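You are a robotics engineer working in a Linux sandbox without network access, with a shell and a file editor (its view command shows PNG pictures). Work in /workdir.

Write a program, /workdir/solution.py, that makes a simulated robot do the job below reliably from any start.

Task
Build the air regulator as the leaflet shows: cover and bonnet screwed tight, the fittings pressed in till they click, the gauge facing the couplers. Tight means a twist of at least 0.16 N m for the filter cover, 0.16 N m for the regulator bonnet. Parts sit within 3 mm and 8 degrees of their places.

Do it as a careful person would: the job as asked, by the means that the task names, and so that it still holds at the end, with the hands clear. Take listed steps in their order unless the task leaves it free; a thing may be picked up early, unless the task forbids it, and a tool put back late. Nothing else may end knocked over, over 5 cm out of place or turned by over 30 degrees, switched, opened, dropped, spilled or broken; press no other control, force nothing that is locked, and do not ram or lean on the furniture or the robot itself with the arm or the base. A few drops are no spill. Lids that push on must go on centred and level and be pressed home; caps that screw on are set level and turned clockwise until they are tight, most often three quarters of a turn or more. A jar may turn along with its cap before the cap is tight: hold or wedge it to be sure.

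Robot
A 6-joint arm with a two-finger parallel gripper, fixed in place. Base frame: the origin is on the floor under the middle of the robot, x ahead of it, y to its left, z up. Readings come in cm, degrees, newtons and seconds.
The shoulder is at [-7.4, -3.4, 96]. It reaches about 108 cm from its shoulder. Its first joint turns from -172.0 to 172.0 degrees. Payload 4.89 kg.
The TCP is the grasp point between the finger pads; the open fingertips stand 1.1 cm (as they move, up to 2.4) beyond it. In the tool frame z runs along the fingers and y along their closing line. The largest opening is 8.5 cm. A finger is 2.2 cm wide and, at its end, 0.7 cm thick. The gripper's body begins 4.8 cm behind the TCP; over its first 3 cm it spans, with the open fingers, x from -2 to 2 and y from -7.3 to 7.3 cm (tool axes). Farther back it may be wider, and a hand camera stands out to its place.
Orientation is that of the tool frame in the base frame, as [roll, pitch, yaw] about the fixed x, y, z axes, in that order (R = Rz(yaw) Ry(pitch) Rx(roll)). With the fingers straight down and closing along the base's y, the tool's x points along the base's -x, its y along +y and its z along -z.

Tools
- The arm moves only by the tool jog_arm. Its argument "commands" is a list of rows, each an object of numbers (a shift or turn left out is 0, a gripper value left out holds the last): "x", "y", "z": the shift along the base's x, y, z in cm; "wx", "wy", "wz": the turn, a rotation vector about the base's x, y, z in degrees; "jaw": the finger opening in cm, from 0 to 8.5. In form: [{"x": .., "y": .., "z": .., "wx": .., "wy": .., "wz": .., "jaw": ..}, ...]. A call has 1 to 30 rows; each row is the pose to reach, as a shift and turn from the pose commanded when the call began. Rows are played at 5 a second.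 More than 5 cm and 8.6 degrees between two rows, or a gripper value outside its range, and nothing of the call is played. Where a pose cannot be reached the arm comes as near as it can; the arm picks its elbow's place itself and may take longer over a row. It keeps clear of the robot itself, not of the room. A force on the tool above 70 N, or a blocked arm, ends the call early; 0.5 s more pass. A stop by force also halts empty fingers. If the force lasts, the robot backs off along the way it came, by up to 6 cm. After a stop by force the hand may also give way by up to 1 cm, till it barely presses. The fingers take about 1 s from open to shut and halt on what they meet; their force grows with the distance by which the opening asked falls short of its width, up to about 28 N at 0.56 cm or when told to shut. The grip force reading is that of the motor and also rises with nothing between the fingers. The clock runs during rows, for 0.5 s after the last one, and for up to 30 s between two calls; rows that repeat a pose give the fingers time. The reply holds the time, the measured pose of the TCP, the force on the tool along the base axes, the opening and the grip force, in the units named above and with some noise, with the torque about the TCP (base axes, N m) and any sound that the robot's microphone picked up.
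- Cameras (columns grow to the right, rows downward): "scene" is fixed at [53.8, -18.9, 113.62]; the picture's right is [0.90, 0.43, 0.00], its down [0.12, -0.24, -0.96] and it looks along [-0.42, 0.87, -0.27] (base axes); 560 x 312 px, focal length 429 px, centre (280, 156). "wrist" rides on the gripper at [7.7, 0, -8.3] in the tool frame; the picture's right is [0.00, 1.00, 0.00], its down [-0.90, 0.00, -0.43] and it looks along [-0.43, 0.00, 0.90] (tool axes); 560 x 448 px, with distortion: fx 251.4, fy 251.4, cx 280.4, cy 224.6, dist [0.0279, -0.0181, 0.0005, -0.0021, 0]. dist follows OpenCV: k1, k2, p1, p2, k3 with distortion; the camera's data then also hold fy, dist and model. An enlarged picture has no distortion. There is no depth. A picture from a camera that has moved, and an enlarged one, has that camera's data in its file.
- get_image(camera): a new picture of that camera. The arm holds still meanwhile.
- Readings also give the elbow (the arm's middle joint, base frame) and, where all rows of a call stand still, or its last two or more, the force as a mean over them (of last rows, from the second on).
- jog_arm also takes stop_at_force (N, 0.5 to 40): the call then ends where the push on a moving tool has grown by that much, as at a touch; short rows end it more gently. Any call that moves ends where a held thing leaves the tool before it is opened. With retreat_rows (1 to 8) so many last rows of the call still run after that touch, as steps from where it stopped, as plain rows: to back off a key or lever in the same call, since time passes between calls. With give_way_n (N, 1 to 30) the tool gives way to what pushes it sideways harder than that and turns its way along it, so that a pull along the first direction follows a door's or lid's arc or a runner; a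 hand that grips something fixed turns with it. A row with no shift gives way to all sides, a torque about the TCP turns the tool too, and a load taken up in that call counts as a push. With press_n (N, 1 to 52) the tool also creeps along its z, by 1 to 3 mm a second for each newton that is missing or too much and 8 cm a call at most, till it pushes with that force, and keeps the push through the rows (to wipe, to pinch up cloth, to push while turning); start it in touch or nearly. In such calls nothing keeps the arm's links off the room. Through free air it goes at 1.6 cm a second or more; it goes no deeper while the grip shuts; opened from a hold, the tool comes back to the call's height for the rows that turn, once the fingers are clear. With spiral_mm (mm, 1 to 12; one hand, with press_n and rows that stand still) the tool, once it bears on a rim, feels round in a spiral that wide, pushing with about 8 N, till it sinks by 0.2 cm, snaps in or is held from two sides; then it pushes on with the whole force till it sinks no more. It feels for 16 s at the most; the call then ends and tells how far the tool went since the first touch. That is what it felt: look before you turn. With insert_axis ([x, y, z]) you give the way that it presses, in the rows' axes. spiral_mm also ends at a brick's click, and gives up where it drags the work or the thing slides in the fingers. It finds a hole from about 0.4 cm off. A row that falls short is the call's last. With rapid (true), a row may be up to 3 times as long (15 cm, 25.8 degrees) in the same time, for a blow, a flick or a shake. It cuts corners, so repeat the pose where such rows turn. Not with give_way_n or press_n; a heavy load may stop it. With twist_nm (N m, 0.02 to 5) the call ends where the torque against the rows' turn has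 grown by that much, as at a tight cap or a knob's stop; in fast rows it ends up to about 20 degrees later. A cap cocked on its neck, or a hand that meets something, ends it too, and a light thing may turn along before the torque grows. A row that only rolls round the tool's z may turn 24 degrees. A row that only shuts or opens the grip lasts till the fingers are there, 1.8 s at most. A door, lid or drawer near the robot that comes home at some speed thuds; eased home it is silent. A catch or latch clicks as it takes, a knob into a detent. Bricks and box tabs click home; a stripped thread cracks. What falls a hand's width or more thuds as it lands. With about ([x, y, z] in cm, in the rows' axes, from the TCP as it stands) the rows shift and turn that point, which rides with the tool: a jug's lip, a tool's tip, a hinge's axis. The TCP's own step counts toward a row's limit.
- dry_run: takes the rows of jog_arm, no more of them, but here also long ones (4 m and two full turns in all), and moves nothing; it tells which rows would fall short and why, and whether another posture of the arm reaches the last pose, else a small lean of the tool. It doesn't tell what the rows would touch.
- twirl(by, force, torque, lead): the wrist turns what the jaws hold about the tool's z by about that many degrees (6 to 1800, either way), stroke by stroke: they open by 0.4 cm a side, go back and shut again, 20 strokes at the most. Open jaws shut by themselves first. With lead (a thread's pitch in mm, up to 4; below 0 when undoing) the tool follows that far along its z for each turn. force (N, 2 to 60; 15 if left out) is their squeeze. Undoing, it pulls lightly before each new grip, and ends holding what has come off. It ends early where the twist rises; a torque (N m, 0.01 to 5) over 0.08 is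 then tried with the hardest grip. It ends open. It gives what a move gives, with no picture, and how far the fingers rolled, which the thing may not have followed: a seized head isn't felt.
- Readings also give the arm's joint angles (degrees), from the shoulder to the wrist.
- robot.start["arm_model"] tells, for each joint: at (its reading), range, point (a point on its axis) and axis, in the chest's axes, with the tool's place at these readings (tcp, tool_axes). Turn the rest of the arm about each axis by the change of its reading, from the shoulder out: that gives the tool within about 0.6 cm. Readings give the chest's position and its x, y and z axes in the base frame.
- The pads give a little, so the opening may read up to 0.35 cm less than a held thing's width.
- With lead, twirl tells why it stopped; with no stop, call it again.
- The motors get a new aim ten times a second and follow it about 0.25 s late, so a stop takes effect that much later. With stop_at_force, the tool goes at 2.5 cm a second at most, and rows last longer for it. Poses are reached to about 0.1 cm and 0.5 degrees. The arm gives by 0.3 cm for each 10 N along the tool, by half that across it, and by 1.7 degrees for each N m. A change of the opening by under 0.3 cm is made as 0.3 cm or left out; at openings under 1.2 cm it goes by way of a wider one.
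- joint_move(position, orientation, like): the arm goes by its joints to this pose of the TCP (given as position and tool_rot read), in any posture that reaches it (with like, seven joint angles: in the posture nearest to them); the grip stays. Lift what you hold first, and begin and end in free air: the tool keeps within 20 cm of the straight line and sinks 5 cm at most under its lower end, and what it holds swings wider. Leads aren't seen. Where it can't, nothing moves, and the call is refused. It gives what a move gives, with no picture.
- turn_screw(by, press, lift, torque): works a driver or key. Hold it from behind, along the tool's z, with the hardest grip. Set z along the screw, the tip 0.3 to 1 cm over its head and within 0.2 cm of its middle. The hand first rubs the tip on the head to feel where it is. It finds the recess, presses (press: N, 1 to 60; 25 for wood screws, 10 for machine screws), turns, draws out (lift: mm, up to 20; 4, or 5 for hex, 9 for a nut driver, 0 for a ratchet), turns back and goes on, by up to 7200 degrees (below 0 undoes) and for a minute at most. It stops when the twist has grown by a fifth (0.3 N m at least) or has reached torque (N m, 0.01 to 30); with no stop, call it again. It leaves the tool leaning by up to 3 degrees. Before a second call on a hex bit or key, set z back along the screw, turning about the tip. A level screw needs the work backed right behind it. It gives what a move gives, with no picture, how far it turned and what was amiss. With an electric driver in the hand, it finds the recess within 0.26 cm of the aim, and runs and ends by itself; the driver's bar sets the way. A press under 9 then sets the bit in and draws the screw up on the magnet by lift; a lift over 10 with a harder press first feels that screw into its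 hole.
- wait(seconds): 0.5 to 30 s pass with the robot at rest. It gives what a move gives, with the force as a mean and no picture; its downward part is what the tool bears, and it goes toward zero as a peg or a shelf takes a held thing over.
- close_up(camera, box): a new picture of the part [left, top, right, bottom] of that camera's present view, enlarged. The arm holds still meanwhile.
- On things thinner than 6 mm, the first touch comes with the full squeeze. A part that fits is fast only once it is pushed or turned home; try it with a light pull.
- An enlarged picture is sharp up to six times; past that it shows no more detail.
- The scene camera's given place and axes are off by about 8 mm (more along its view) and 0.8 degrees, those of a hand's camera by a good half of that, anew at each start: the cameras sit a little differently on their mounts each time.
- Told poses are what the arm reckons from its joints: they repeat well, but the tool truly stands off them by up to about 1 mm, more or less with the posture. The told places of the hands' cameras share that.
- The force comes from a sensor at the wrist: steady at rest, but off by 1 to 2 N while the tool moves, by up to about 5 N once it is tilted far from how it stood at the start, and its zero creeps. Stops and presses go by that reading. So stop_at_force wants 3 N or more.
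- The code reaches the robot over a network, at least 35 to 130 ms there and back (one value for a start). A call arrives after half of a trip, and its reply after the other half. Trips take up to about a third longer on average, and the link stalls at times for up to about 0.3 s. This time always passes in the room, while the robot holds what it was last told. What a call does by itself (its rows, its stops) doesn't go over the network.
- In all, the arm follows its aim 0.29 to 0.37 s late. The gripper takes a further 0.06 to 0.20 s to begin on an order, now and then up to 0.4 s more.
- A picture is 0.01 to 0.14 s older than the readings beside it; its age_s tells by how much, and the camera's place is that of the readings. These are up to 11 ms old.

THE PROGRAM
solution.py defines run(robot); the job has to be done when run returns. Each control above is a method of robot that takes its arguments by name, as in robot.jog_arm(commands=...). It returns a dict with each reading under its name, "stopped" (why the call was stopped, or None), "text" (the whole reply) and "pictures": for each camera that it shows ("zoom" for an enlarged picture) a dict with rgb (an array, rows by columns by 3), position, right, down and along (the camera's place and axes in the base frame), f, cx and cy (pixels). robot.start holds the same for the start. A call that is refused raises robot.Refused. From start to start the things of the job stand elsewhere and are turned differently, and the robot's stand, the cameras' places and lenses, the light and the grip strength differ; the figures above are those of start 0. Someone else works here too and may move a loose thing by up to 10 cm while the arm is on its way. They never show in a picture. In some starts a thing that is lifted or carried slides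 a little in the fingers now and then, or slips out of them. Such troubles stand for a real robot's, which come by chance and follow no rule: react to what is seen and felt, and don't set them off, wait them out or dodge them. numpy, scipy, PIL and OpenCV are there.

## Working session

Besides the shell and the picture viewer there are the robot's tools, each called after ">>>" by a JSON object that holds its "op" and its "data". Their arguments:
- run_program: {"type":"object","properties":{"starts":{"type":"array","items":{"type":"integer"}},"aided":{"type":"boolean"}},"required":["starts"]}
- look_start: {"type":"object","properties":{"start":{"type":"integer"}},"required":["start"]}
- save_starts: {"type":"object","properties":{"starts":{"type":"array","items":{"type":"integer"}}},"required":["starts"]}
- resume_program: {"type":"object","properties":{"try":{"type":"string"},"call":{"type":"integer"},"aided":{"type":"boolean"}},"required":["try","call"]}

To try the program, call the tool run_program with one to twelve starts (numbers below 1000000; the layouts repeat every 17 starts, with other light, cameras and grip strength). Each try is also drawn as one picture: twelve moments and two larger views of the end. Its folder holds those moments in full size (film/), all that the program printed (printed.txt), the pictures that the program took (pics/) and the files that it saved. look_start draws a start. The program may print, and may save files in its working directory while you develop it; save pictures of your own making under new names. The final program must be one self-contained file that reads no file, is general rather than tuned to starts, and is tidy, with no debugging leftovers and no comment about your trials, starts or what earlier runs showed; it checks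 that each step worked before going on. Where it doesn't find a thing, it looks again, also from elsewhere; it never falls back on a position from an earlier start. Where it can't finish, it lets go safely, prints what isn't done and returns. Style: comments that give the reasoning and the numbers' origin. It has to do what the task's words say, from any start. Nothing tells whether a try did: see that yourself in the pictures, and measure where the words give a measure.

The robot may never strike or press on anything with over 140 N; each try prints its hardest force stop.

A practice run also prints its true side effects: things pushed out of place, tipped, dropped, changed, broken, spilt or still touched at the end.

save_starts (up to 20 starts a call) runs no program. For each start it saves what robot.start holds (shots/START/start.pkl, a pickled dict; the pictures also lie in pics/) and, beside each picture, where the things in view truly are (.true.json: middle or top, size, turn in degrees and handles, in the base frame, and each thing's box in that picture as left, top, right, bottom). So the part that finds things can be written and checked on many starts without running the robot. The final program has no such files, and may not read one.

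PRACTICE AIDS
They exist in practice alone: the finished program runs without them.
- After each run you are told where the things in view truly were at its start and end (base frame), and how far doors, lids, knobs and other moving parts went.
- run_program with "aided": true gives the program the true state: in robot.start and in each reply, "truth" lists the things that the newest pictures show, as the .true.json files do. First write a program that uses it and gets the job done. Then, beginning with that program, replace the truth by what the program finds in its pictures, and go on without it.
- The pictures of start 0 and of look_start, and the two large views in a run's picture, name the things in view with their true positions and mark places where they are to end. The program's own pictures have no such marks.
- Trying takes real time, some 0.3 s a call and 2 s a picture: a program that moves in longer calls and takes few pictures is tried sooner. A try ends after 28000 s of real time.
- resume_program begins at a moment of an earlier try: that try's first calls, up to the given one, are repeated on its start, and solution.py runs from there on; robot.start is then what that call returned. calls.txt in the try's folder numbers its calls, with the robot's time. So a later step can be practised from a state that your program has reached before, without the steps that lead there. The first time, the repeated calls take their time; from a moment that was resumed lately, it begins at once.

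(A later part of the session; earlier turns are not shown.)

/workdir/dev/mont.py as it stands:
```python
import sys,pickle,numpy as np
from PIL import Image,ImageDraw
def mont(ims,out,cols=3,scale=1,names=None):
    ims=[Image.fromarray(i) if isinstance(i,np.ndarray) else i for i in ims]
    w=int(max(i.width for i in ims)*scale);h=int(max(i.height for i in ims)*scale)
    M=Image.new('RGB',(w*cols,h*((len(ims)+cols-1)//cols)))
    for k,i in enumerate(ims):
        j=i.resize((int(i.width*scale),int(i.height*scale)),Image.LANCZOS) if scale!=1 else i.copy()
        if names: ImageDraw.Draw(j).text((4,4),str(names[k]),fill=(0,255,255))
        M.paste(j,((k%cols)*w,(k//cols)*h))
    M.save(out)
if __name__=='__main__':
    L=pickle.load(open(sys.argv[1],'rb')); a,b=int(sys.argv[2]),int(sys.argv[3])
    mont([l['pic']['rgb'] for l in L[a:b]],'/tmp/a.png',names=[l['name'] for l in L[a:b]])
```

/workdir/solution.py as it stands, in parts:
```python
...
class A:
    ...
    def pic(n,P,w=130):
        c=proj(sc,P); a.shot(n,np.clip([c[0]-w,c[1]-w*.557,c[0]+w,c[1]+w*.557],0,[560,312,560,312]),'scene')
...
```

View /tmp/a.png

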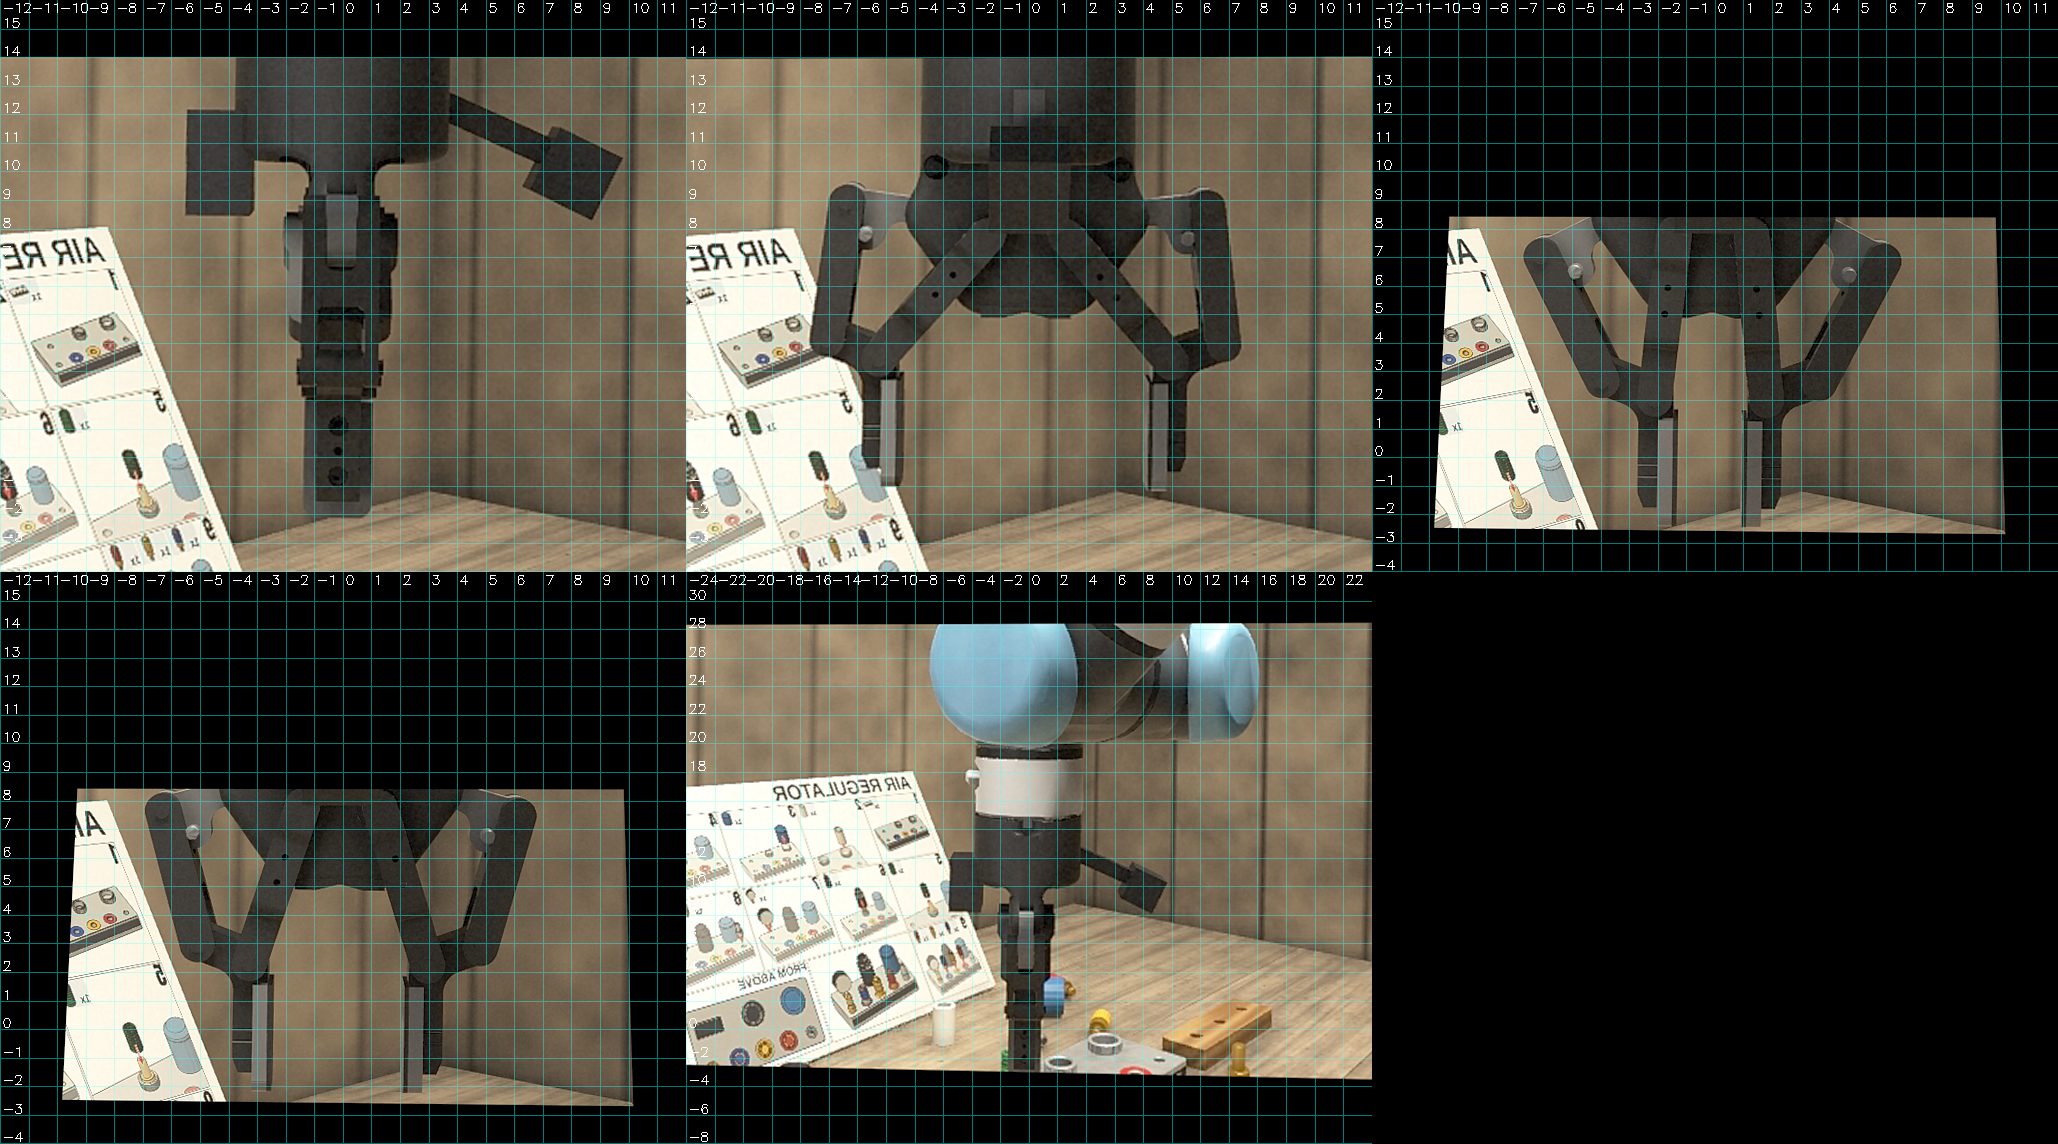

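```bash
cd /workdir/dev && cat > p10_arm.py <<'E'

# ----------------------------------------------------------------------------
# Poses. A pose is a 4 x 4 matrix; lengths are in cm and angles in degrees.
# ----------------------------------------------------------------------------

UP = np.array([0.0, 0.0, 1.0])


class Trouble(Exception):
    """A step did not work out; the caller looks again and tries anew."""


def unit(v):
    v = np.asarray(v, float)
    return v / np.maximum(np.linalg.norm(v, axis=-1, keepdims=True), 1e-12)


def heading(degrees):
    a = math.radians(degrees)
    return np.array([math.cos(a), math.sin(a), 0.0])


def azimuth(v):
    return math.degrees(math.atan2(v[1], v[0]))


def angle_between(a, b):
    return math.degrees(math.acos(np.clip(unit(a) @ unit(b), -1.0, 1.0)))


def turn(vector):
    """The rotation matrix of a rotation vector."""
    return cv2.Rodrigues(np.radians(np.asarray(vector, float)))[0]


def turn_vector(rotation):
    return Rotation.from_matrix(rotation).as_rotvec(degrees=True)


def pose(position=(0, 0, 0), rotation=np.eye(3)):
    result = np.eye(4)
    result[:3, :3] = rotation
    result[:3, 3] = position
    return result


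def frame(z, x):
    """The rotation whose z is `z` and whose x comes as near to `x` as it can."""
    z = unit(z)
    y = unit(np.cross(z, x))
    return np.column_stack([np.cross(y, z), y, z])


def inverse(t):
    return pose(-t[:3, :3].T @ t[:3, 3], t[:3, :3].T)


def carry(t, points):
    return np.asarray(points, float) @ t[:3, :3].T + t[:3, 3]


def shifted(t, by):
    return pose(t[:3, 3] + by, t[:3, :3])


def turned(t, vector, about):
    rotation = turn(vector)
    return pose(rotation @ (t[:3, 3] - about) + about, rotation @ t[:3, :3])


def gap_between(a, b):
    """The distance and the angle between two poses."""
    cosine = (np.trace(a[:3, :3].T @ b[:3, :3]) - 1) / 2
    return (float(np.linalg.norm(a[:3, 3] - b[:3, 3])),
            math.degrees(math.acos(np.clip(cosine, -1.0, 1.0))))


def line(a, b, step=4.5, swing=8.0):
    """The poses after `a` on the straight way to `b`."""
    distance, angle = gap_between(a, b)
    count = max(1, math.ceil(max(distance / step, angle / swing)))
    shift, vector = b[:3, 3] - a[:3, 3], turn_vector(b[:3, :3] @ a[:3, :3].T)
    return [pose(a[:3, 3] + shift * k, turn(vector * k) @ a[:3, :3])
            for k in np.arange(1, count + 1) / count]


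# ----------------------------------------------------------------------------
# The arm
# ----------------------------------------------------------------------------

class Kinematics:
    """The six joints in closed form, elbow up, with the lengths that the robot tells."""

    def __init__(self, start):
        model = start["arm_model"]
        used = [0, 1, 3, 4, 5, 6]  # the third entry is a joint that this arm lacks
        chest = np.array(start["chest position"], float)
        points = np.array(model["point"], float)[used] + chest
        axes = np.array(model["axis"], float)[used]
        self.limits = np.array(model["range"], float)[used]
        self.base = points[0]
        across = axes[1]
        self.upper = np.linalg.norm(np.cross(points[2] - points[1], across))
        self.fore = np.linalg.norm(np.cross(points[3] - points[2], across))
        self.offset = (points[4] - points[0]) @ across
        self.knuckle = (points[4] - points[5]) @ axes[4]
        self.hand = (np.array(model["tcp"]) + chest - points[4]) @ axes[5]

    def joints(self, tool):
        """The joint angles for a tool pose, or None where they are out of range."""
        x, z = tool[:3, 0], tool[:3, 2]
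        wrist = tool[:3, 3] - self.hand * z - self.base
        span = math.hypot(wrist[0], wrist[1])
        if span <= self.offset:
            return None
        q1 = math.atan2(wrist[1], wrist[0]) - math.asin(self.offset / span)
        out = np.array([math.cos(q1), math.sin(q1), 0.0])
        across = np.array([-out[1], out[0], 0.0])
        pitch = math.atan2(z @ out, -z[2])
        knuckle = math.cos(pitch) * out + math.sin(pitch) * UP
        r, h = wrist @ out - self.knuckle * math.cos(pitch), wrist[2] - self.knuckle * math.sin(pitch)
        cosine = (r * r + h * h - self.upper ** 2 - self.fore ** 2) / (2 * self.upper * self.fore)
        if abs(cosine) > 1:
            return None
        q3 = math.acos(cosine)
        q2 = math.atan2(r, h) - math.atan2(self.fore * math.sin(q3), self.upper + self.fore * cosine)
        q5 = math.pi / 2 - math.asin(np.clip(z @ across, -1, 1))
        q6 = math.atan2(tool[:3, 1] @ knuckle, -x @ knuckle)
        q = np.degrees([q1, q2, q3, pitch + q2 + q3, q5, q6])
        # Keep 4 degrees from the stops, and 18 from a straight elbow and a folded wrist,
        # where small steps of the tool take large steps of the joints.
        inside = np.all((q > self.limits[:, 0] + 4) & (q < self.limits[:, 1] - 4))
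        return q if inside and q[2] > 18 and 18 < q[4] < 162 else None

    def chain(self, q):
        """The elbow, the first wrist joint, the wrist's centre and the tool pose."""
        q1, q2, q3, q4, q5, q6 = np.radians(q)
        out = np.array([math.cos(q1), math.sin(q1), 0.0])
        across = np.array([-out[1], out[0], 0.0])
        elbow = self.base + self.upper * (math.sin(q2) * out + math.cos(q2) * UP)
        first = elbow + self.fore * (math.sin(q2 + q3) * out + math.cos(q2 + q3) * UP)
        pitch = q4 - q2 - q3
        knuckle = math.cos(pitch) * out + math.sin(pitch) * UP
        centre = first + self.offset * across + self.knuckle * knuckle
        z = math.sin(q5) * (math.sin(pitch) * out - math.cos(pitch) * UP) + math.cos(q5) * across
        x = -math.cos(q6) * knuckle - math.sin(q6) * np.cross(z, knuckle)
        return elbow, first, centre, pose(centre + self.hand * z, frame(z, x))


class Arm:
    """Plays lists of tool poses and keeps the newest readings."""

    ROWS = 30

    def __init__(self, robot):
        self.robot = robot
        self.kinematics = Kinematics(robot.start)
        self.note(robot.start)
        self.aim = self.tool
        self.jaw = self.gap

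    def note(self, reply):
        self.reply = reply
        rotation = Rotation.from_euler("xyz", reply["tool_rot"], degrees=True).as_matrix()
        self.tool = pose(reply["position"], rotation)
        self.force = np.array(reply["wrist_force"], float)
        self.gap = reply["finger_gap"]
        return reply

    def play(self, poses, jaw=None, **options):
        """Go through the poses. Returns why the robot stopped early, or None."""
        if jaw is not None:
            self.jaw = float(np.clip(jaw, 0.0, 8.5))
        for first in range(0, len(poses), self.ROWS):
            chunk, rows = poses[first:first + self.ROWS], []
            for t in chunk:
                values = [*(t[:3, 3] - self.aim[:3, 3]), *turn_vector(t[:3, :3] @ self.aim[:3, :3].T)]
                row = dict(zip(("x", "y", "z", "wx", "wy", "wz"), (round(float(v), 4) for v in values)))
                rows.append(row if jaw is None else dict(row, jaw=self.jaw))
            reply = self.note(self.robot.jog_arm(commands=rows, **options))
            distance, angle = gap_between(self.tool, chunk[-1])
            if reply["stopped"] or distance > 1.5 or angle > 5:
                self.aim = self.tool
                return reply["stopped"] or "fell short"
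            self.aim = chunk[-1]
        return None

E
cat > p00_head.py <<'E'
import math

import cv2
import numpy as np
from scipy.optimize import least_squares
from scipy.spatial.transform import Rotation

E
cat > t3.py <<'E'
import pickle
def run(robot):
    arm=Arm(robot); K=arm.kinematics; log=[]
    p0=robot.start['pictures']['wrist']
    mount=inverse(arm.tool)@pose(p0['position'],np.column_stack([p0['right'],p0['down'],p0['along']]))
    def go(T):
        qa=K.joints(arm.aim); qb=K.joints(T)
        if qb is None: print('unreachable'); return False
        n=max(1,int(np.ceil(max(np.abs(qa-qb).sum()/3,gap_between(arm.aim,T)[0]/1))))
        fine=[pose(arm.aim[:3,3]+(T[:3,3]-arm.aim[:3,3])*k,K.chain(qa+(qb-qa)*k)[3][:3,:3]) for k in np.arange(1,n+1)/n]
        path=[];last=arm.aim
        for a,b in zip(fine,fine[1:]+[None]):
            if b is None: path.append(a)
            else:
                d,an=gap_between(last,b)
                if d>4.8 or an>8.3: path.append(a); last=a
        t0=arm.reply['time']
        r=arm.play(path+[T]); print(r,len(path),round(arm.reply['time']-t0,1),np.round(arm.tool[:3,3]-T[:3,3],2),np.round(turn_vector(arm.tool[:3,:3]@T[:3,:3].T),2),np.round(np.array(arm.reply['joint angles'])[[0,1,3,4,5,6]]-qb,1))
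        return True
    def view(P,dist,yaw,lean):
        x=heading(yaw); R=frame(-UP,x); R=turn(-R[:,1]*lean)@R
        ray=R@np.array([-np.sin(np.radians(15)),0,np.cos(np.radians(15))])
        return pose(np.array(P)-dist*ray-R@mount[:3,3],R)
    def shot(name,box):
        r=robot.close_up(camera='wrist',box=box)
        log.append(dict(name=name,pic=r['pictures']['zoom'],tool=arm.tool,truth=r['truth'],box=box))
        return r['truth']
    go(view(heading(42)*64+UP*74,55,222,0))
    T={t['name']:t for t in robot.start['truth']}
    for t in shot('over',[0,0,560,448]): T[t['name']]=t
    b=T['regulator block']; c=np.array(b['centre']); c[2]=76.6; u=heading(b['yaw']); v=np.cross(UP,u); back=b['yaw']-90
    for dy,lean in((80,0),(0,0),(-80,0),(0,35)):
        if go(view(c,27,back+dy,lean)): shot('cal',[165,86,395,270])
    for k in(-1,0,1):
        for lean in (-8,0,10):
            if go(view(c+k*27*u-UP*2,48,back,lean)):
                for t in shot('survey',[130,48,430,288]): T[t['name']]=t
                break
    names=['hose nipple','safety valve','pressure gauge','yellow coupler','valve plunger','filter element','regulator bonnet','filter cover','coil spring','red coupler','blue coupler']
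    rng=np.random.default_rng(int(arm.reply['position'][0]*100)%1000+int(abs(robot.start['position'][0])*100))
    pick=[T[n] for n in rng.choice(names,4,replace=False)]
    pick.sort(key=lambda t:-np.dot(t['centre'],u))
    for t in pick:
        for lean in (0,15,30):
            if go(view(t['centre'],24,azimuth(t['centre'])+180,lean)):
                shot(t['name'],[220,130,340,226]); break
    pickle.dump(dict(log=log,start=robot.start,truth=T),open('log.pkl','wb'))
E
cat p00_head.py p10_arm.py t3.py > ../solution.py; python3 - <<'E'
exec(open('/workdir/solution.py').read())
for s in range(0,17,4):
    d=pickle.load(open(f'/workdir/shots/{s}/start.pkl','rb'))
    class R: start=d
    a=Arm(R); K=a.kinematics
    q=K.joints(a.tool); print(np.round(q,1),d['joint angles'],gap_between(K.chain(q)[3],a.tool),K.base,K.upper,K.fore,K.offset,K.knuckle,K.hand)
q=np.array([30,20,100,120,60,50.]); print(K.joints(K.chain(q)[3]))
E
```

```text
[104.4  11.5  89.1 100.6  90.  104.4] [104.4, 11.5, 0.0, 89.1, 100.5, 90.0, 104.5] (7.105427357601002e-15, 0.0) [ 6.01  0.   96.01] 42.50596221111167 39.202660272471306 13.400244999999998 9.991170999999996 24.21128
[ 60.8  -3.1 107.5 104.4  90.   60.8] [60.8, -3.1, 0.0, 107.5, 104.4, 90.0, 60.8] (1.5888218580782548e-14, 0.0) [ 6.01  0.   96.02] 42.50434101371595 39.20889045838172 13.399953 9.998650999999999 24.212339999999994
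[ 54.4 -13.2 108.8  95.6  89.9  54.4] [54.5, -13.2, 0.0, 108.8, 95.6, 90.0, 54.4] (1.7763568394002505e-14, 0.0) [5.990e+00 1.000e-02 9.601e+01] 42.49923087064803 39.19536556697085 13.400862000000004 9.993696999999994 24.203873000000012
[ 66.1  -4.9 105.2 100.3  90.   66.1] [66.0, -5.0, 0.0, 105.2, 100.3, 90.0, 66.0] (1.6280579355608324e-14, 0.0) [ 6.010e+00 -2.000e-02  9.601e+01] 42.499678653549445 39.19763519882691 13.405352000000002 10.002468999999994 24.20264199999999
[  2.8   0.  101.2 101.3  89.8   2.9] [2.8, 0.0, 0.0, 101.2, 101.2, 89.8, 2.9] (3.1776437161565096e-14, 0.0) [6.010e+00 1.000e-02 9.601e+01] 42.50131388913974 39.20826168653458 13.398259999999999 10.001299999999993 24.202594999999988
[ 30.  20. 100. 120.  60.  50.]
```

>>> {"op": "run_program", "data": {"starts": [0,1,2,3], "aided": true}}

```text
start 0: the program crashed; ended at 4 s after 2 calls; force stops 0; side effects: none; picture: runs/007_start0/film.png
truly, at the start (base frame, cm): filter element middle [35.2, 72.1, 76.0], turned 110.0 degrees; valve plunger middle [32.9, 65.3, 76.5], turned 16.0 degrees; coil spring middle [41.6, 71.1, 75.5], turned -76.0 degrees; hose nipple middle [9.4, 70.8, 74.9], turned -164.0 degrees; red coupler middle [13.7, 76.9, 75.1], turned 119.0 degrees; yellow coupler middle [-0.3, 71.5, 75.1], turned 148.0 degrees; blue coupler middle [5.5, 58.8, 75.1], turned 26.0 degrees; safety valve middle [26.1, 73.7, 74.9], turned -106.0 degrees; pressure gauge middle [21.1, 48.5, 75.1], turned -109.0 degrees; filter cover middle [22.7, 87.4, 76.1], turned 0.0 degrees; regulator bonnet middle [47.1, 54.2, 75.9], turned -6.0 degrees
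truly, at the end (base frame, cm): filter element middle [35.2, 72.1, 76.0], turned 110.0 degrees; valve plunger middle [32.9, 65.3, 76.5], turned 16.0 degrees; coil spring middle [41.6, 71.1, 75.5], turned -76.0 degrees; hose nipple middle [9.4, 70.8, 74.9], turned -164.0 degrees; red coupler middle [13.7, 76.9, 75.1], turned 119.0 degrees; yellow coupler middle [-0.3, 71.5, 75.1], turned 148.0 degrees; blue coupler middle [5.5, 58.8, 75.1], turned 26.0 degrees; safety valve middle [26.1, 73.7, 74.9], turned -106.0 degrees; pressure gauge middle [21.1, 48.5, 75.1], turned -109.0 degrees; filter cover middle [22.7, 87.4, 76.1], turned 0.0 degrees; regulator bonnet middle [47.1, 54.2, 75.9], turned -6.0 degrees
None 15 3.9 [ 0.05 -0.04  0.04] [-0.01 -0.14  0.1 ] [-0.1 -0.1  0.   0.1  0.1 -0.2]
Traceback (most recent call last):
  File "solution.py", line 225, in run
    b=T['regulator block']; c=np.array(b['centre']); c[2]=76.6; u=heading(b['yaw']); v=np.cross(UP,u); back=b['yaw']-90
      ~^^^^^^^^^^^^^^^^^^^
KeyError: 'regulator block'

start 1: the program ran to its end; ended at 34 s after 24 calls; force stops 0; side effects: none; picture: runs/007_start1/film.png
truly, at the start (base frame, cm): filter element middle [44.8, 53.5, 76.0], turned 35.0 degrees; valve plunger middle [79.0, 7.5, 76.5], turned 119.0 degrees; coil spring middle [51.8, 4.2, 75.5], turned -79.0 degrees; hose nipple middle [64.3, 58.7, 74.9], turned -84.0 degrees; red coupler middle [74.1, 44.8, 75.1], turned 136.0 degrees; yellow coupler middle [71.1, 28.3, 75.1], turned -60.0 degrees; blue coupler middle [69.8, -4.6, 75.1], turned -92.0 degrees; safety valve middle [48.1, 10.8, 74.9], turned 153.0 degrees; pressure gauge middle [76.5, 17.3, 75.1], turned 111.0 degrees; filter cover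 middle [75.4, 36.5, 76.1], turned -116.0 degrees; regulator bonnet middle [45.7, -3.3, 75.9], turned 130.0 degrees; wooden stand middle [59.0, 2.5, 75.1], turned -90.0 degrees; regulator block middle [61.0, 25.0, 75.9], turned -90.0 degrees
truly, at the end (base frame, cm): filter element middle [44.8, 53.5, 76.0], turned 35.0 degrees; valve plunger middle [79.0, 7.5, 76.5], turned 119.0 degrees; coil spring middle [51.8, 4.2, 75.5], turned -79.0 degrees; hose nipple middle [64.3, 58.7, 74.9], turned -84.0 degrees; red coupler middle [74.1, 44.8, 75.1], turned 136.0 degrees; yellow coupler middle [71.1, 28.3, 75.1], turned -60.0 degrees; blue coupler middle [69.8, -4.6, 75.1], turned -92.0 degrees; safety valve middle [48.1, 10.8, 74.9], turned 153.0 degrees; pressure gauge middle [76.5, 17.3, 75.1], turned 111.0 degrees; filter cover middle [75.4, 36.5, 76.1], turned -116.0 degrees; regulator bonnet middle [45.7, -3.3, 75.9], turned 130.0 degrees; wooden stand middle [59.0, 47.5, 75.1], turned -90.0 degrees; regulator block middle [61.0, 25.0, 75.9], turned -90.0 degrees
None 7 2.4 [-0.02  0.06  0.02] [-0.13  0.15 -0.3 ] [ 0.   0.2 -0.2 -0.3  0.   0.3]
None 8 2.6 [-0.03 -0.03  0.  ] [ 0.1  -0.02 -0.  ] [-0.1 -0.1  0.1  0.1  0.   0. ]
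None 14 3.9 [ 0.01 -0.01 -0.04] [-0.1 -0.  -0. ] [-0.   0.1 -0.1  0.   0.1 -0. ]
None 14 3.9 [0.01 0.01 0.  ] [-0.12  0.08 -0.2 ] [ 0.   0.1 -0.1 -0.1  0.1  0.2]
None 12 3.4 [-0.    0.    0.01] [-0.08  0.1  -0.16] [ 0.1  0.  -0.1 -0.3  0.1  0.1]
None 8 2.7 [-0.04  0.02  0.02] [-0.2  -0.1  -0.17] [ 0.1 -0.  -0.1 -0.1  0.2  0.3]
None 7 2.5 [-0.02 -0.05 -0.07] [-0.1   0.   -0.19] [-0.  -0.   0.1  0.1  0.1  0.3]
None 7 2.4 [-0.06 -0.04 -0.01] [-0.1   0.   -0.19] [-0.1 -0.   0.1  0.1  0.   0.2]
None 7 2.5 [ 0.02  0.03 -0.03] [-0.19  0.11  0.17] [ 0.1  0.1 -0.2 -0.1  0.2 -0.1]
None 5 2.1 [0.03 0.04 0.01] [ 0.19  0.12 -0.24] [-0.1  0.1 -0.1 -0.2 -0.2  0.2]
None 13 3.6 [-0.09  0.01 -0.  ] [-0.06 -0.08  0.04] [ 0.2 -0.   0.   0.1  0.1  0. ]
None 5 2.1 [-0.05 -0.01 -0.03] [-0.   -0.    0.21] [-0.  -0.1  0.1  0.   0.  -0.2]

start 2: the program ran to its end; ended at 34 s after 24 calls; force stops 0; side effects: none; picture: runs/007_start2/film.png
truly, at the start (base frame, cm): filter element middle [64.9, 12.1, 76.0], turned -52.0 degrees; valve plunger middle [63.1, -14.3, 76.5], turned -80.0 degrees; coil spring middle [62.5, -5.3, 75.5], turned -115.0 degrees; hose nipple middle [71.9, 9.9, 74.9], turned 118.0 degrees; red coupler middle [55.1, 47.7, 75.1], turned -72.0 degrees; yellow coupler middle [42.2, 21.5, 75.1], turned 73.0 degrees; blue coupler middle [70.2, -0.5, 75.1], turned 86.0 degrees; safety valve middle [46.9, -1.8, 74.9], turned 44.0 degrees; pressure gauge middle [54.8, -27.3, 75.1], turned -88.0 degrees; filter cover middle [34.4, 32.3, 76.1], turned 146.0 degrees; regulator bonnet middle [72.3, -28.7, 75.9], turned -157.0 degrees; regulator block middle [56.0, 10.0, 75.9], turned -90.0 degrees; leaflet middle [88.6, -1.4, 87.3], turned -92.0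 degrees; wooden stand middle [54.0, 32.5, 75.1], turned -90.0 degrees; wooden stand middle [54.0, -12.5, 75.1], turned -90.0 degrees
truly, at the end (base frame, cm): filter element middle [64.9, 12.1, 76.0], turned -52.0 degrees; valve plunger middle [63.1, -14.3, 76.5], turned -80.0 degrees; coil spring middle [62.5, -5.3, 75.5], turned -115.0 degrees; hose nipple middle [71.9, 9.9, 74.9], turned 118.0 degrees; red coupler middle [55.1, 47.7, 75.1], turned -72.0 degrees; yellow coupler middle [42.2, 21.5, 75.1], turned 73.0 degrees; blue coupler middle [70.2, -0.5, 75.1], turned 86.0 degrees; safety valve middle [46.9, -1.8, 74.9], turned 44.0 degrees; pressure gauge middle [54.8, -27.3, 75.1], turned -88.0 degrees; filter cover middle [34.4, 32.3, 76.1], turned 146.0 degrees; regulator bonnet middle [72.3, -28.7, 75.9], turned -157.0 degrees; wooden stand middle [54.0, 32.5, 75.1], turned -90.0 degrees; regulator block middle [56.0, 10.0, 75.9], turned -90.0 degrees; wooden stand middle [54.0, -12.5, 75.1], turned -90.0 degrees
None 10 3.0 [-0.05 -0.01 -0.04] [-0.13  0.15 -0.2 ] [ 0.   0.1 -0.1 -0.2  0.   0.2]
None 9 2.9 [-0.   -0.02 -0.02] [-0.13 -0.18  0.1 ] [ 0.1 -0.   0.1  0.3  0.1 -0. ]
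None 14 3.9 [-0.   -0.01  0.01] [-0.1  0.1  0.1] [-0.  -0.  -0.1 -0.1  0.1 -0.1]
None 14 3.9 [ 0.04 -0.05 -0.04] [0.08 0.12 0.1 ] [-0.1  0.1 -0.1 -0.1  0.  -0.2]
None 12 3.5 [ 0.06 -0.07  0.05] [ 0.25 -0.   -0.03] [-0.3 -0.1  0.  -0.3 -0.3 -0. ]
None 8 2.7 [ 0.01 -0.03 -0.01] [-0.1   0.    0.01] [-0.  -0.  -0.1 -0.1  0.2 -0. ]
None 7 2.5 [ 0.01 -0.1  -0.03] [-0.1   0.    0.01] [-0.  -0.  -0.   0.1  0.1 -0.1]
None 7 2.5 [ 0.04 -0.07 -0.03] [ 0.  0. -0.] [ 0.   0.1 -0.   0.   0.1 -0. ]
None 6 2.3 [ 0.05 -0.04 -0.01] [0.22 0.   0.18] [-0.   0.1 -0.2 -0.2 -0.1 -0.3]
None 8 2.7 [-0.04 -0.01  0.02] [0.   0.2  0.11] [-0.1  0.1 -0.2 -0.4  0.  -0.2]
None 4 1.9 [-0.03 -0.05 -0.02] [-0.2  -0.04  0.04] [ 0.  -0.   0.   0.1  0.2 -0. ]
None 6 2.3 [ 0.01 -0.08  0.04] [0.09 0.05 0.1 ] [-0.1 -0.1  0.  -0.2 -0.1 -0.2]

start 3: the program crashed; ended at 3 s after 2 calls; force stops 0; side effects: none; picture: runs/007_start3/film.png
truly, at the start (base frame, cm): filter element middle [28.1, 97.2, 76.0], turned -69.0 degrees; valve plunger middle [36.6, 45.0, 76.5], turned -98.0 degrees; coil spring middle [37.8, 77.4, 75.5], turned 7.0 degrees; hose nipple middle [10.7, 66.1, 74.9], turned 21.0 degrees; red coupler middle [20.3, 89.1, 75.1], turned -117.0 degrees; yellow coupler middle [42.7, 63.6, 75.1], turned -116.0 degrees; blue coupler middle [49.6, 66.1, 75.1], turned 88.0 degrees; safety valve middle [66.5, 50.5, 74.9], turned -24.0 degrees; pressure gauge middle [53.6, 48.1, 75.1], turned 90.0 degrees; filter cover middle [29.5, 78.7, 76.1], turned 49.0 degrees; regulator bonnet middle [47.2, 56.3, 75.9], turned -20.0 degrees
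truly, at the end (base frame, cm): filter element middle [28.1, 97.2, 76.0], turned -69.0 degrees; valve plunger middle [36.6, 45.0, 76.5], turned -98.0 degrees; coil spring middle [37.8, 77.4, 75.5], turned 7.0 degrees; hose nipple middle [10.7, 66.1, 74.9], turned 21.0 degrees; red coupler middle [20.3, 89.1, 75.1], turned -117.0 degrees; yellow coupler middle [42.7, 63.6, 75.1], turned -116.0 degrees; blue coupler middle [49.6, 66.1, 75.1], turned 88.0 degrees; safety valve middle [66.5, 50.5, 74.9], turned -24.0 degrees; pressure gauge middle [53.6, 48.1, 75.1], turned 90.0 degrees; filter cover middle [29.5, 78.7, 76.1], turned 49.0 degrees; regulator bonnet middle [47.2, 56.3, 75.9], turned -20.0 degrees; wooden stand middle [43.5, 47.0, 75.1], turned -45.0 degrees
None 12 3.3 [ 0.07 -0.02  0.01] [-0.13  0.15  0.  ] [-0.   0.1 -0.3 -0.4  0.1 -0. ]
Traceback (most recent call last):
  File "solution.py", line 225, in run
    b=T['regulator block']; c=np.array(b['centre']); c[2]=76.6; u=heading(b['yaw']); v=np.cross(UP,u); back=b['yaw']-90
      ~^^^^^^^^^^^^^^^^^^^
KeyError: 'regulator block'
```

```bash
cd /workdir; ls -l --time-style=full-iso runs/*/log.pkl
```

```text
-rw-r--r-- 1 agent agent 13515530 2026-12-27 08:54:19.915856258 +0000 runs/004_start7/log.pkl
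-rw-r--r-- 1 agent agent  2634169 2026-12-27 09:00:36.979839325 +0000 runs/006_start7/log.pkl
-rw-r--r-- 1 agent agent 10282931 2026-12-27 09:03:47.935830749 +0000 runs/007_start1/log.pkl
-rw-r--r-- 1 agent agent 10283793 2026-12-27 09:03:47.043830789 +0000 runs/007_start2/log.pkl
```

```bash
cd /workdir/dev; python3 - <<'E'
import pickle
from mont import mont
from PIL import Image
import numpy as np
L=pickle.load(open('../runs/007_start1/log.pkl','rb'))['log']
ims=[l['pic']['rgb'] for l in L]+[np.array(Image.open(f'../runs/007_start{s}/pics/001_zoom.png')) for s in (0,2,3)]
print([ (l['pic']['f'],l['pic']['cx'],l['pic']['cy'],l['pic']['rgb'].shape) for l in L])
mont(ims,'/tmp/a.png',cols=4,scale=.85)
E
```

```text
Traceback (most recent call last):
  File "<stdin>", line 6, in <module>
FileNotFoundError: [Errno 2] No such file or directory: '../runs/007_start0/pics/001_zoom.png'
```

View /tmp/a.png

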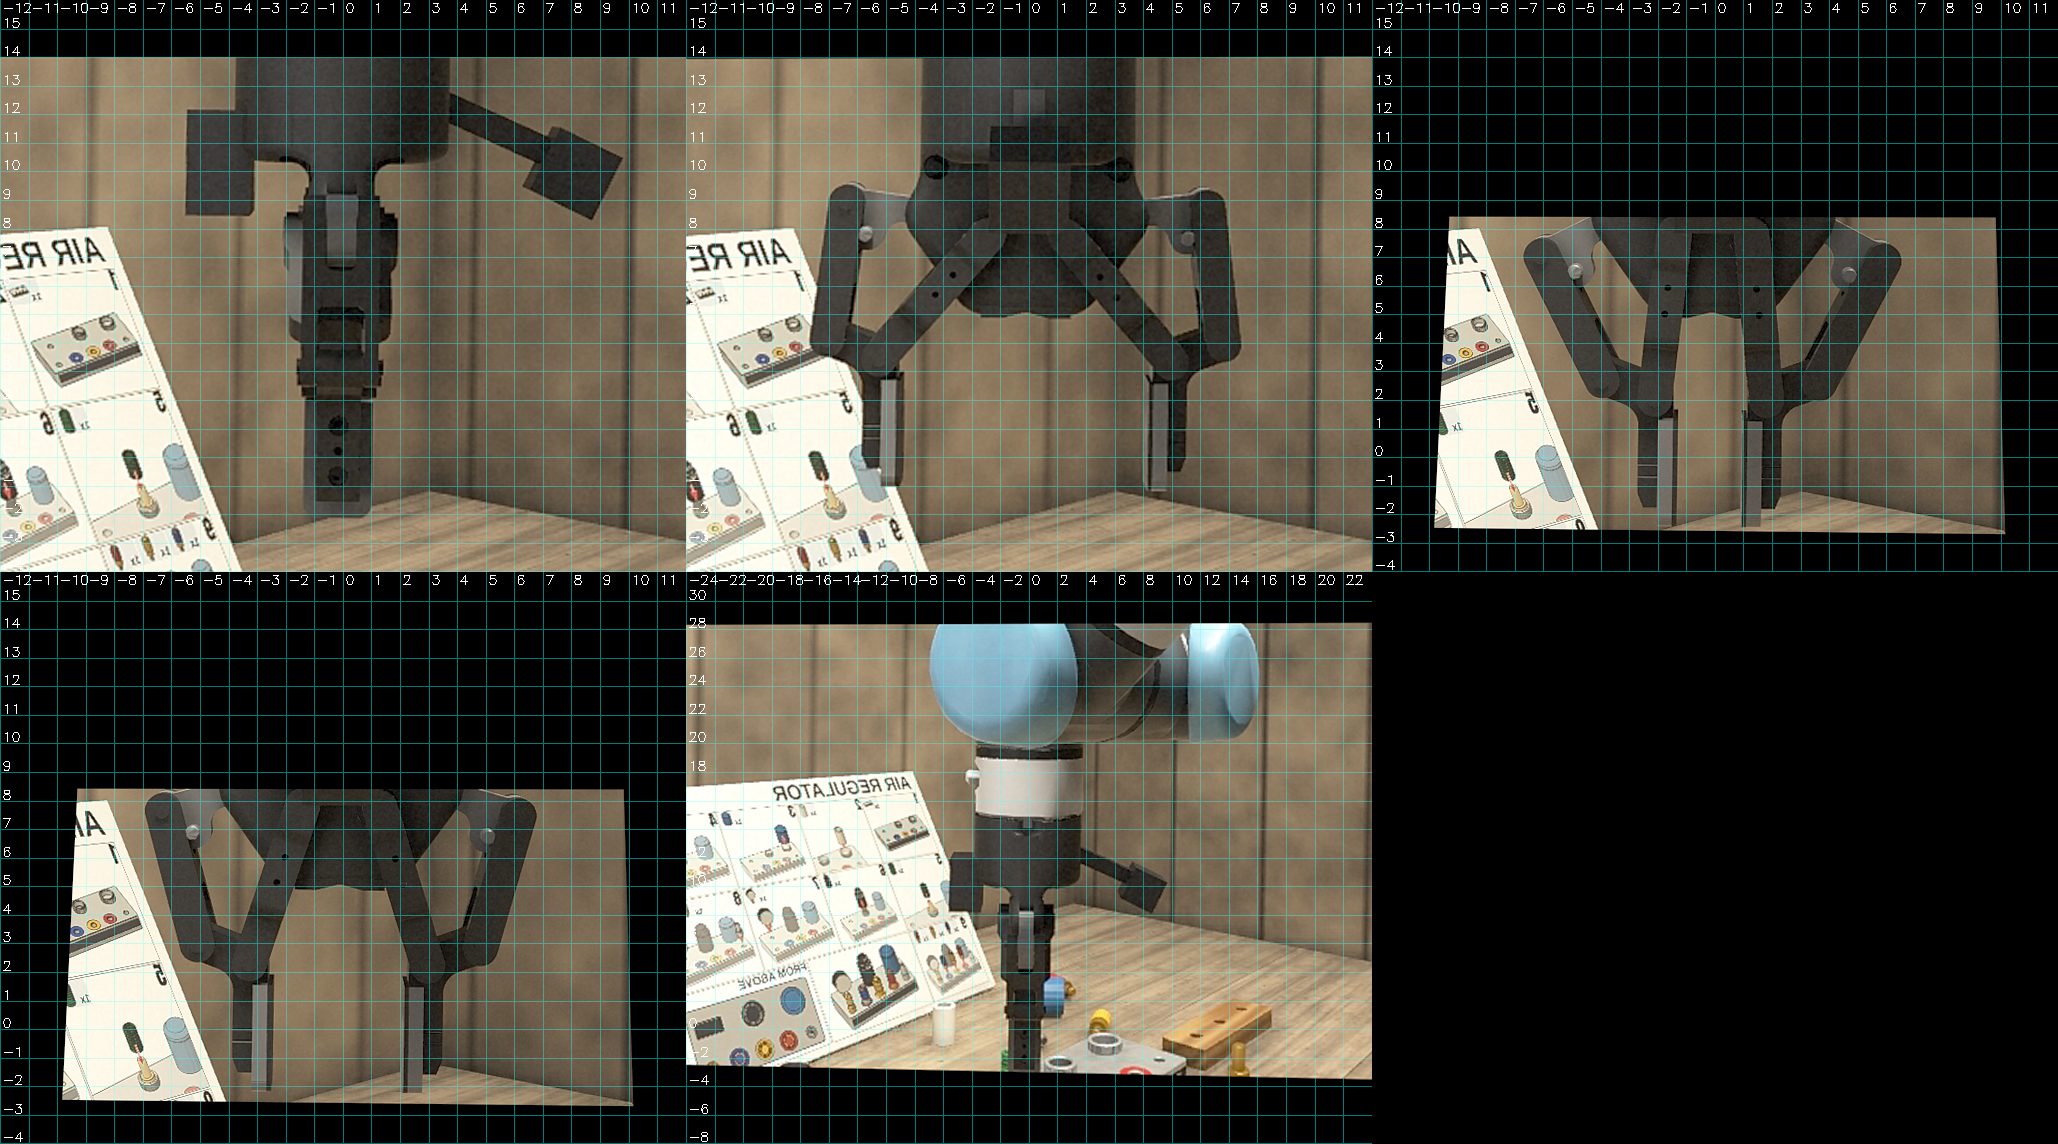

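```bash
cd /workdir/dev; rm -f /tmp/a.png; python3 - <<'E'
import pickle,glob
from mont import mont
from PIL import Image
import numpy as np
L=pickle.load(open('../runs/007_start1/log.pkl','rb'))['log']
ims=[l['pic']['rgb'] for l in L]+[np.array(Image.open(sorted(glob.glob(f'../runs/007_start{s}/pics/*zoom.png'))[0])) for s in (0,2,3)]
print([ (l['pic']['f'],l['pic']['cx'],l['pic']['cy'],l['pic']['rgb'].shape) for l in L])
mont(ims,'/tmp/a.png',cols=4,scale=.8)
E
```

```text
[(242.6, 278.2, 223.9, (445, 560, 3)), (611.4, 280.0, 335.0, (445, 560, 3)), (611.4, 280.0, 335.0, (445, 560, 3)), (611.4, 280.0, 335.0, (445, 560, 3)), (611.4, 280.0, 335.0, (445, 560, 3)), (469.2, 279.6, 327.2, (445, 560, 3)), (469.2, 279.6, 327.2, (445, 560, 3)), (469.2, 279.6, 327.2, (445, 560, 3)), (1170.3, 281.2, 438.8, (445, 560, 3)), (1170.3, 281.2, 438.8, (445, 560, 3)), (1170.3, 281.2, 438.8, (445, 560, 3)), (1170.3, 281.2, 438.8, (445, 560, 3))]
```

View /tmp/a.png

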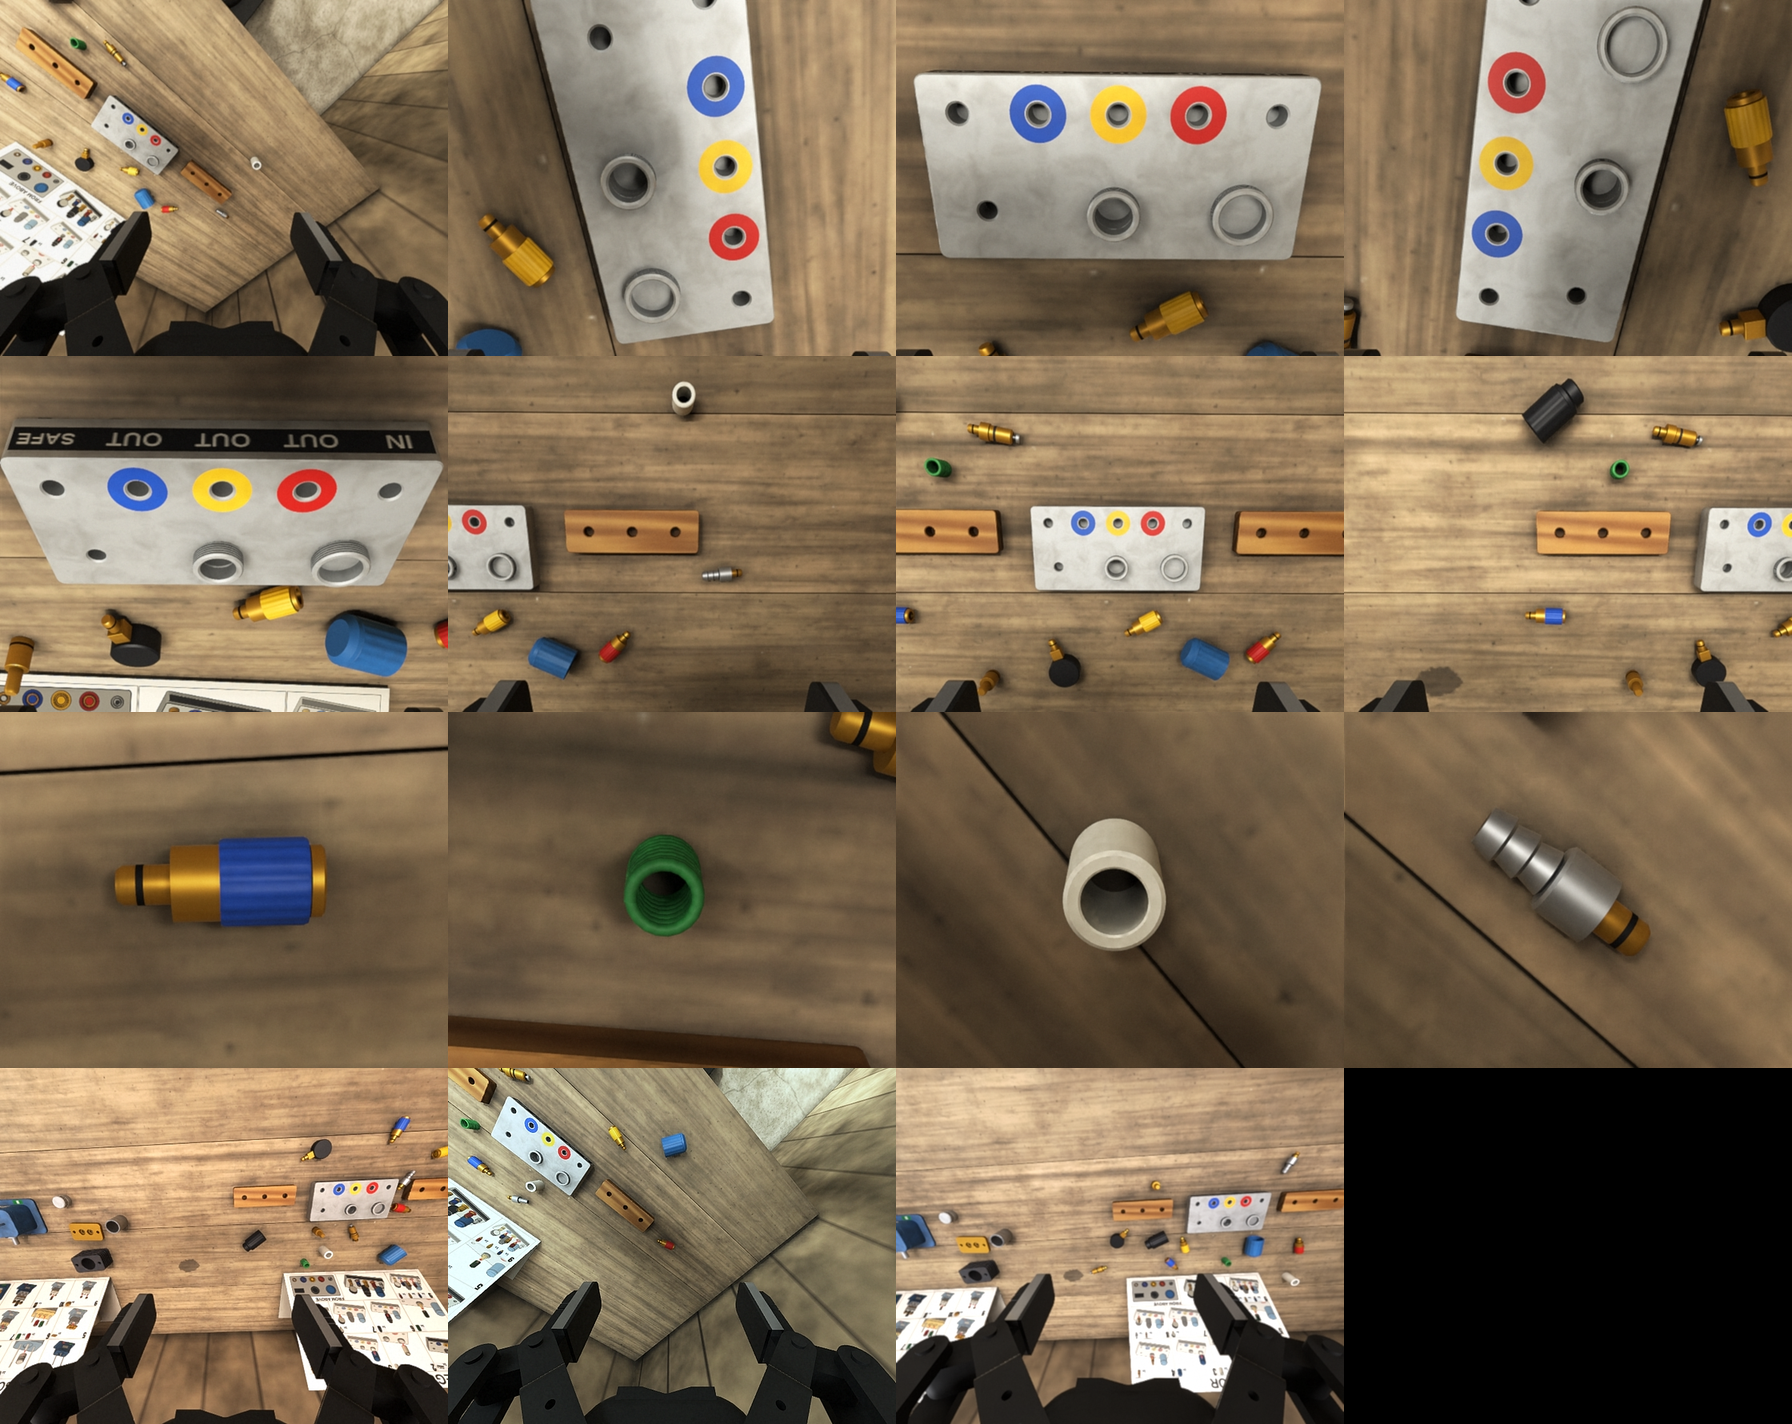

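```bash
cd /workdir/dev && cat > tmp_pic.py <<'E'
class Picture:
    def __init__(self, shot, correction=np.eye(4)):
        self.rgb = shot["rgb"]
        self.told = pose(shot["position"], np.column_stack([shot["right"], shot["down"], shot["along"]]))
        self.f, self.centre = shot["f"], np.array([shot["cx"], shot["cy"]]) - 0.5
        self.size = np.array(self.rgb.shape[1::-1])
        self.correct(correction)
        logs = np.log(cv2.GaussianBlur(self.rgb.astype(np.float32), (0, 0), 0.8) + 10)
        red, green, blue = np.moveaxis(logs, -1, 0)
        self.tones = np.dstack([logs.mean(-1), red - green, green - blue])
    def correct(self, correction):
        self.camera = self.told @ correction
        self.eye = self.camera[:3, 3]
    def project(self, points):
        local = (points - self.eye) @ self.camera[:3, :3]
        return self.centre + self.f * local[..., :2] / np.maximum(local[..., 2:], 0.5)
    def at_height(self, pixels, z):
        flat = (np.asarray(pixels, float) - self.centre) / self.f
        rays = np.concatenate([flat, np.ones_like(flat[..., :1])], -1) @ self.camera[:3, :3].T
        return self.eye + rays * (z - self.eye[2]) / np.minimum(rays[..., 2:], -0.05)
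def blobs(mask):
    n,_,st,c=cv2.connectedComponentsWithStats(mask.astype(np.uint8))
    return c[1:],st[1:,4]
def find_block(pic):
    t=pic.tones-np.median(pic.tones.reshape(-1,3),0)
    masks=[t[...,1]>.55,(t[...,2]>.3)&(t[...,1]<.3),(t[...,2]<-.55)&(t[...,1]<-.35)]
    pts=[]
    for m in masks:
        c,a=blobs(m); P=pic.at_height(c,76.6); d=np.linalg.norm(P-pic.eye,axis=1)
        dep=(P-pic.eye)@pic.camera[:3,2]
        area=a*dep**3/pic.f**2/(pic.eye[2]-76.6)
        pts.append(P[(area>1.5)&(area<9)])
    best=None
    for r in pts[0]:
        for b in pts[2]:
            for y in pts[1]:
                e=abs(np.linalg.norm(r-b)-8.3)+2*np.linalg.norm((r+b)/2-y)
                if e<1.2 and (best is None or e<best[0]): best=(e,y,azimuth(b-r))
    if best is None: return None
    e,y,yaw=best
    return y+3.1*heading(yaw+90),yaw,e
E
python3 - <<'E'
s=open('t3.py').read()
s=s.replace("""    go(view(heading(42)*64+UP*74,55,222,0))
    T={t['name']:t for t in robot.start['truth']}
    for t in shot('over',[0,0,560,448]): T[t['name']]=t
    b=T['regulator block']; c=np.array(b['centre']); c[2]=76.6; u=heading(b['yaw']); v=np.cross(UP,u); back=b['yaw']-90
""","""    T={t['name']:t for t in robot.start['truth']}
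    for az in (42,15,70):
        go(view(heading(az)*64+UP*74,55,az+180,0))
        for t in shot('over',[0,0,560,448]): T[t['name']]=t
        b=find_block(Picture(log[-1]['pic'])); print(b)
        if b: break
    c=b[0]; u=heading(b[1]); back=b[1]-90
""").replace("view(c,27,back+dy,lean)): shot('cal',[165,86,395,270])","view(c,29,back+dy,lean)): shot('cal',[150,60,410,268])")
open('t3.py','w').write(s)
E
cat p00_head.py p10_arm.py tmp_pic.py t3.py > ../solution.py; python3 - <<'E'
exec(open('/workdir/solution.py').read())
import glob,json
from PIL import Image
for s in range(4):
    f=sorted(glob.glob(f'../runs/007_start{s}/pics/*zoom.png'))[0]
    d=json.load(open(f[:-3]+'json')); d['rgb']=np.array(Image.open(f).convert('RGB'))
    print(find_block(Picture(d)))
E
```

```text
(array([22.71047934, 65.26976717, 76.6       ]), -45.46390390517605, np.float64(0.09857046671066078))
(array([61.14259013, 24.53998386, 76.6       ]), -90.37087600994263, np.float64(0.1628411358665219))
(array([56.07931248, 10.41442098, 76.6       ]), -90.15263422733622, np.float64(0.2414818463856933))
(array([27.94074637, 64.29453429, 76.6       ]), -45.07370582414258, np.float64(0.25894654666607836))
```

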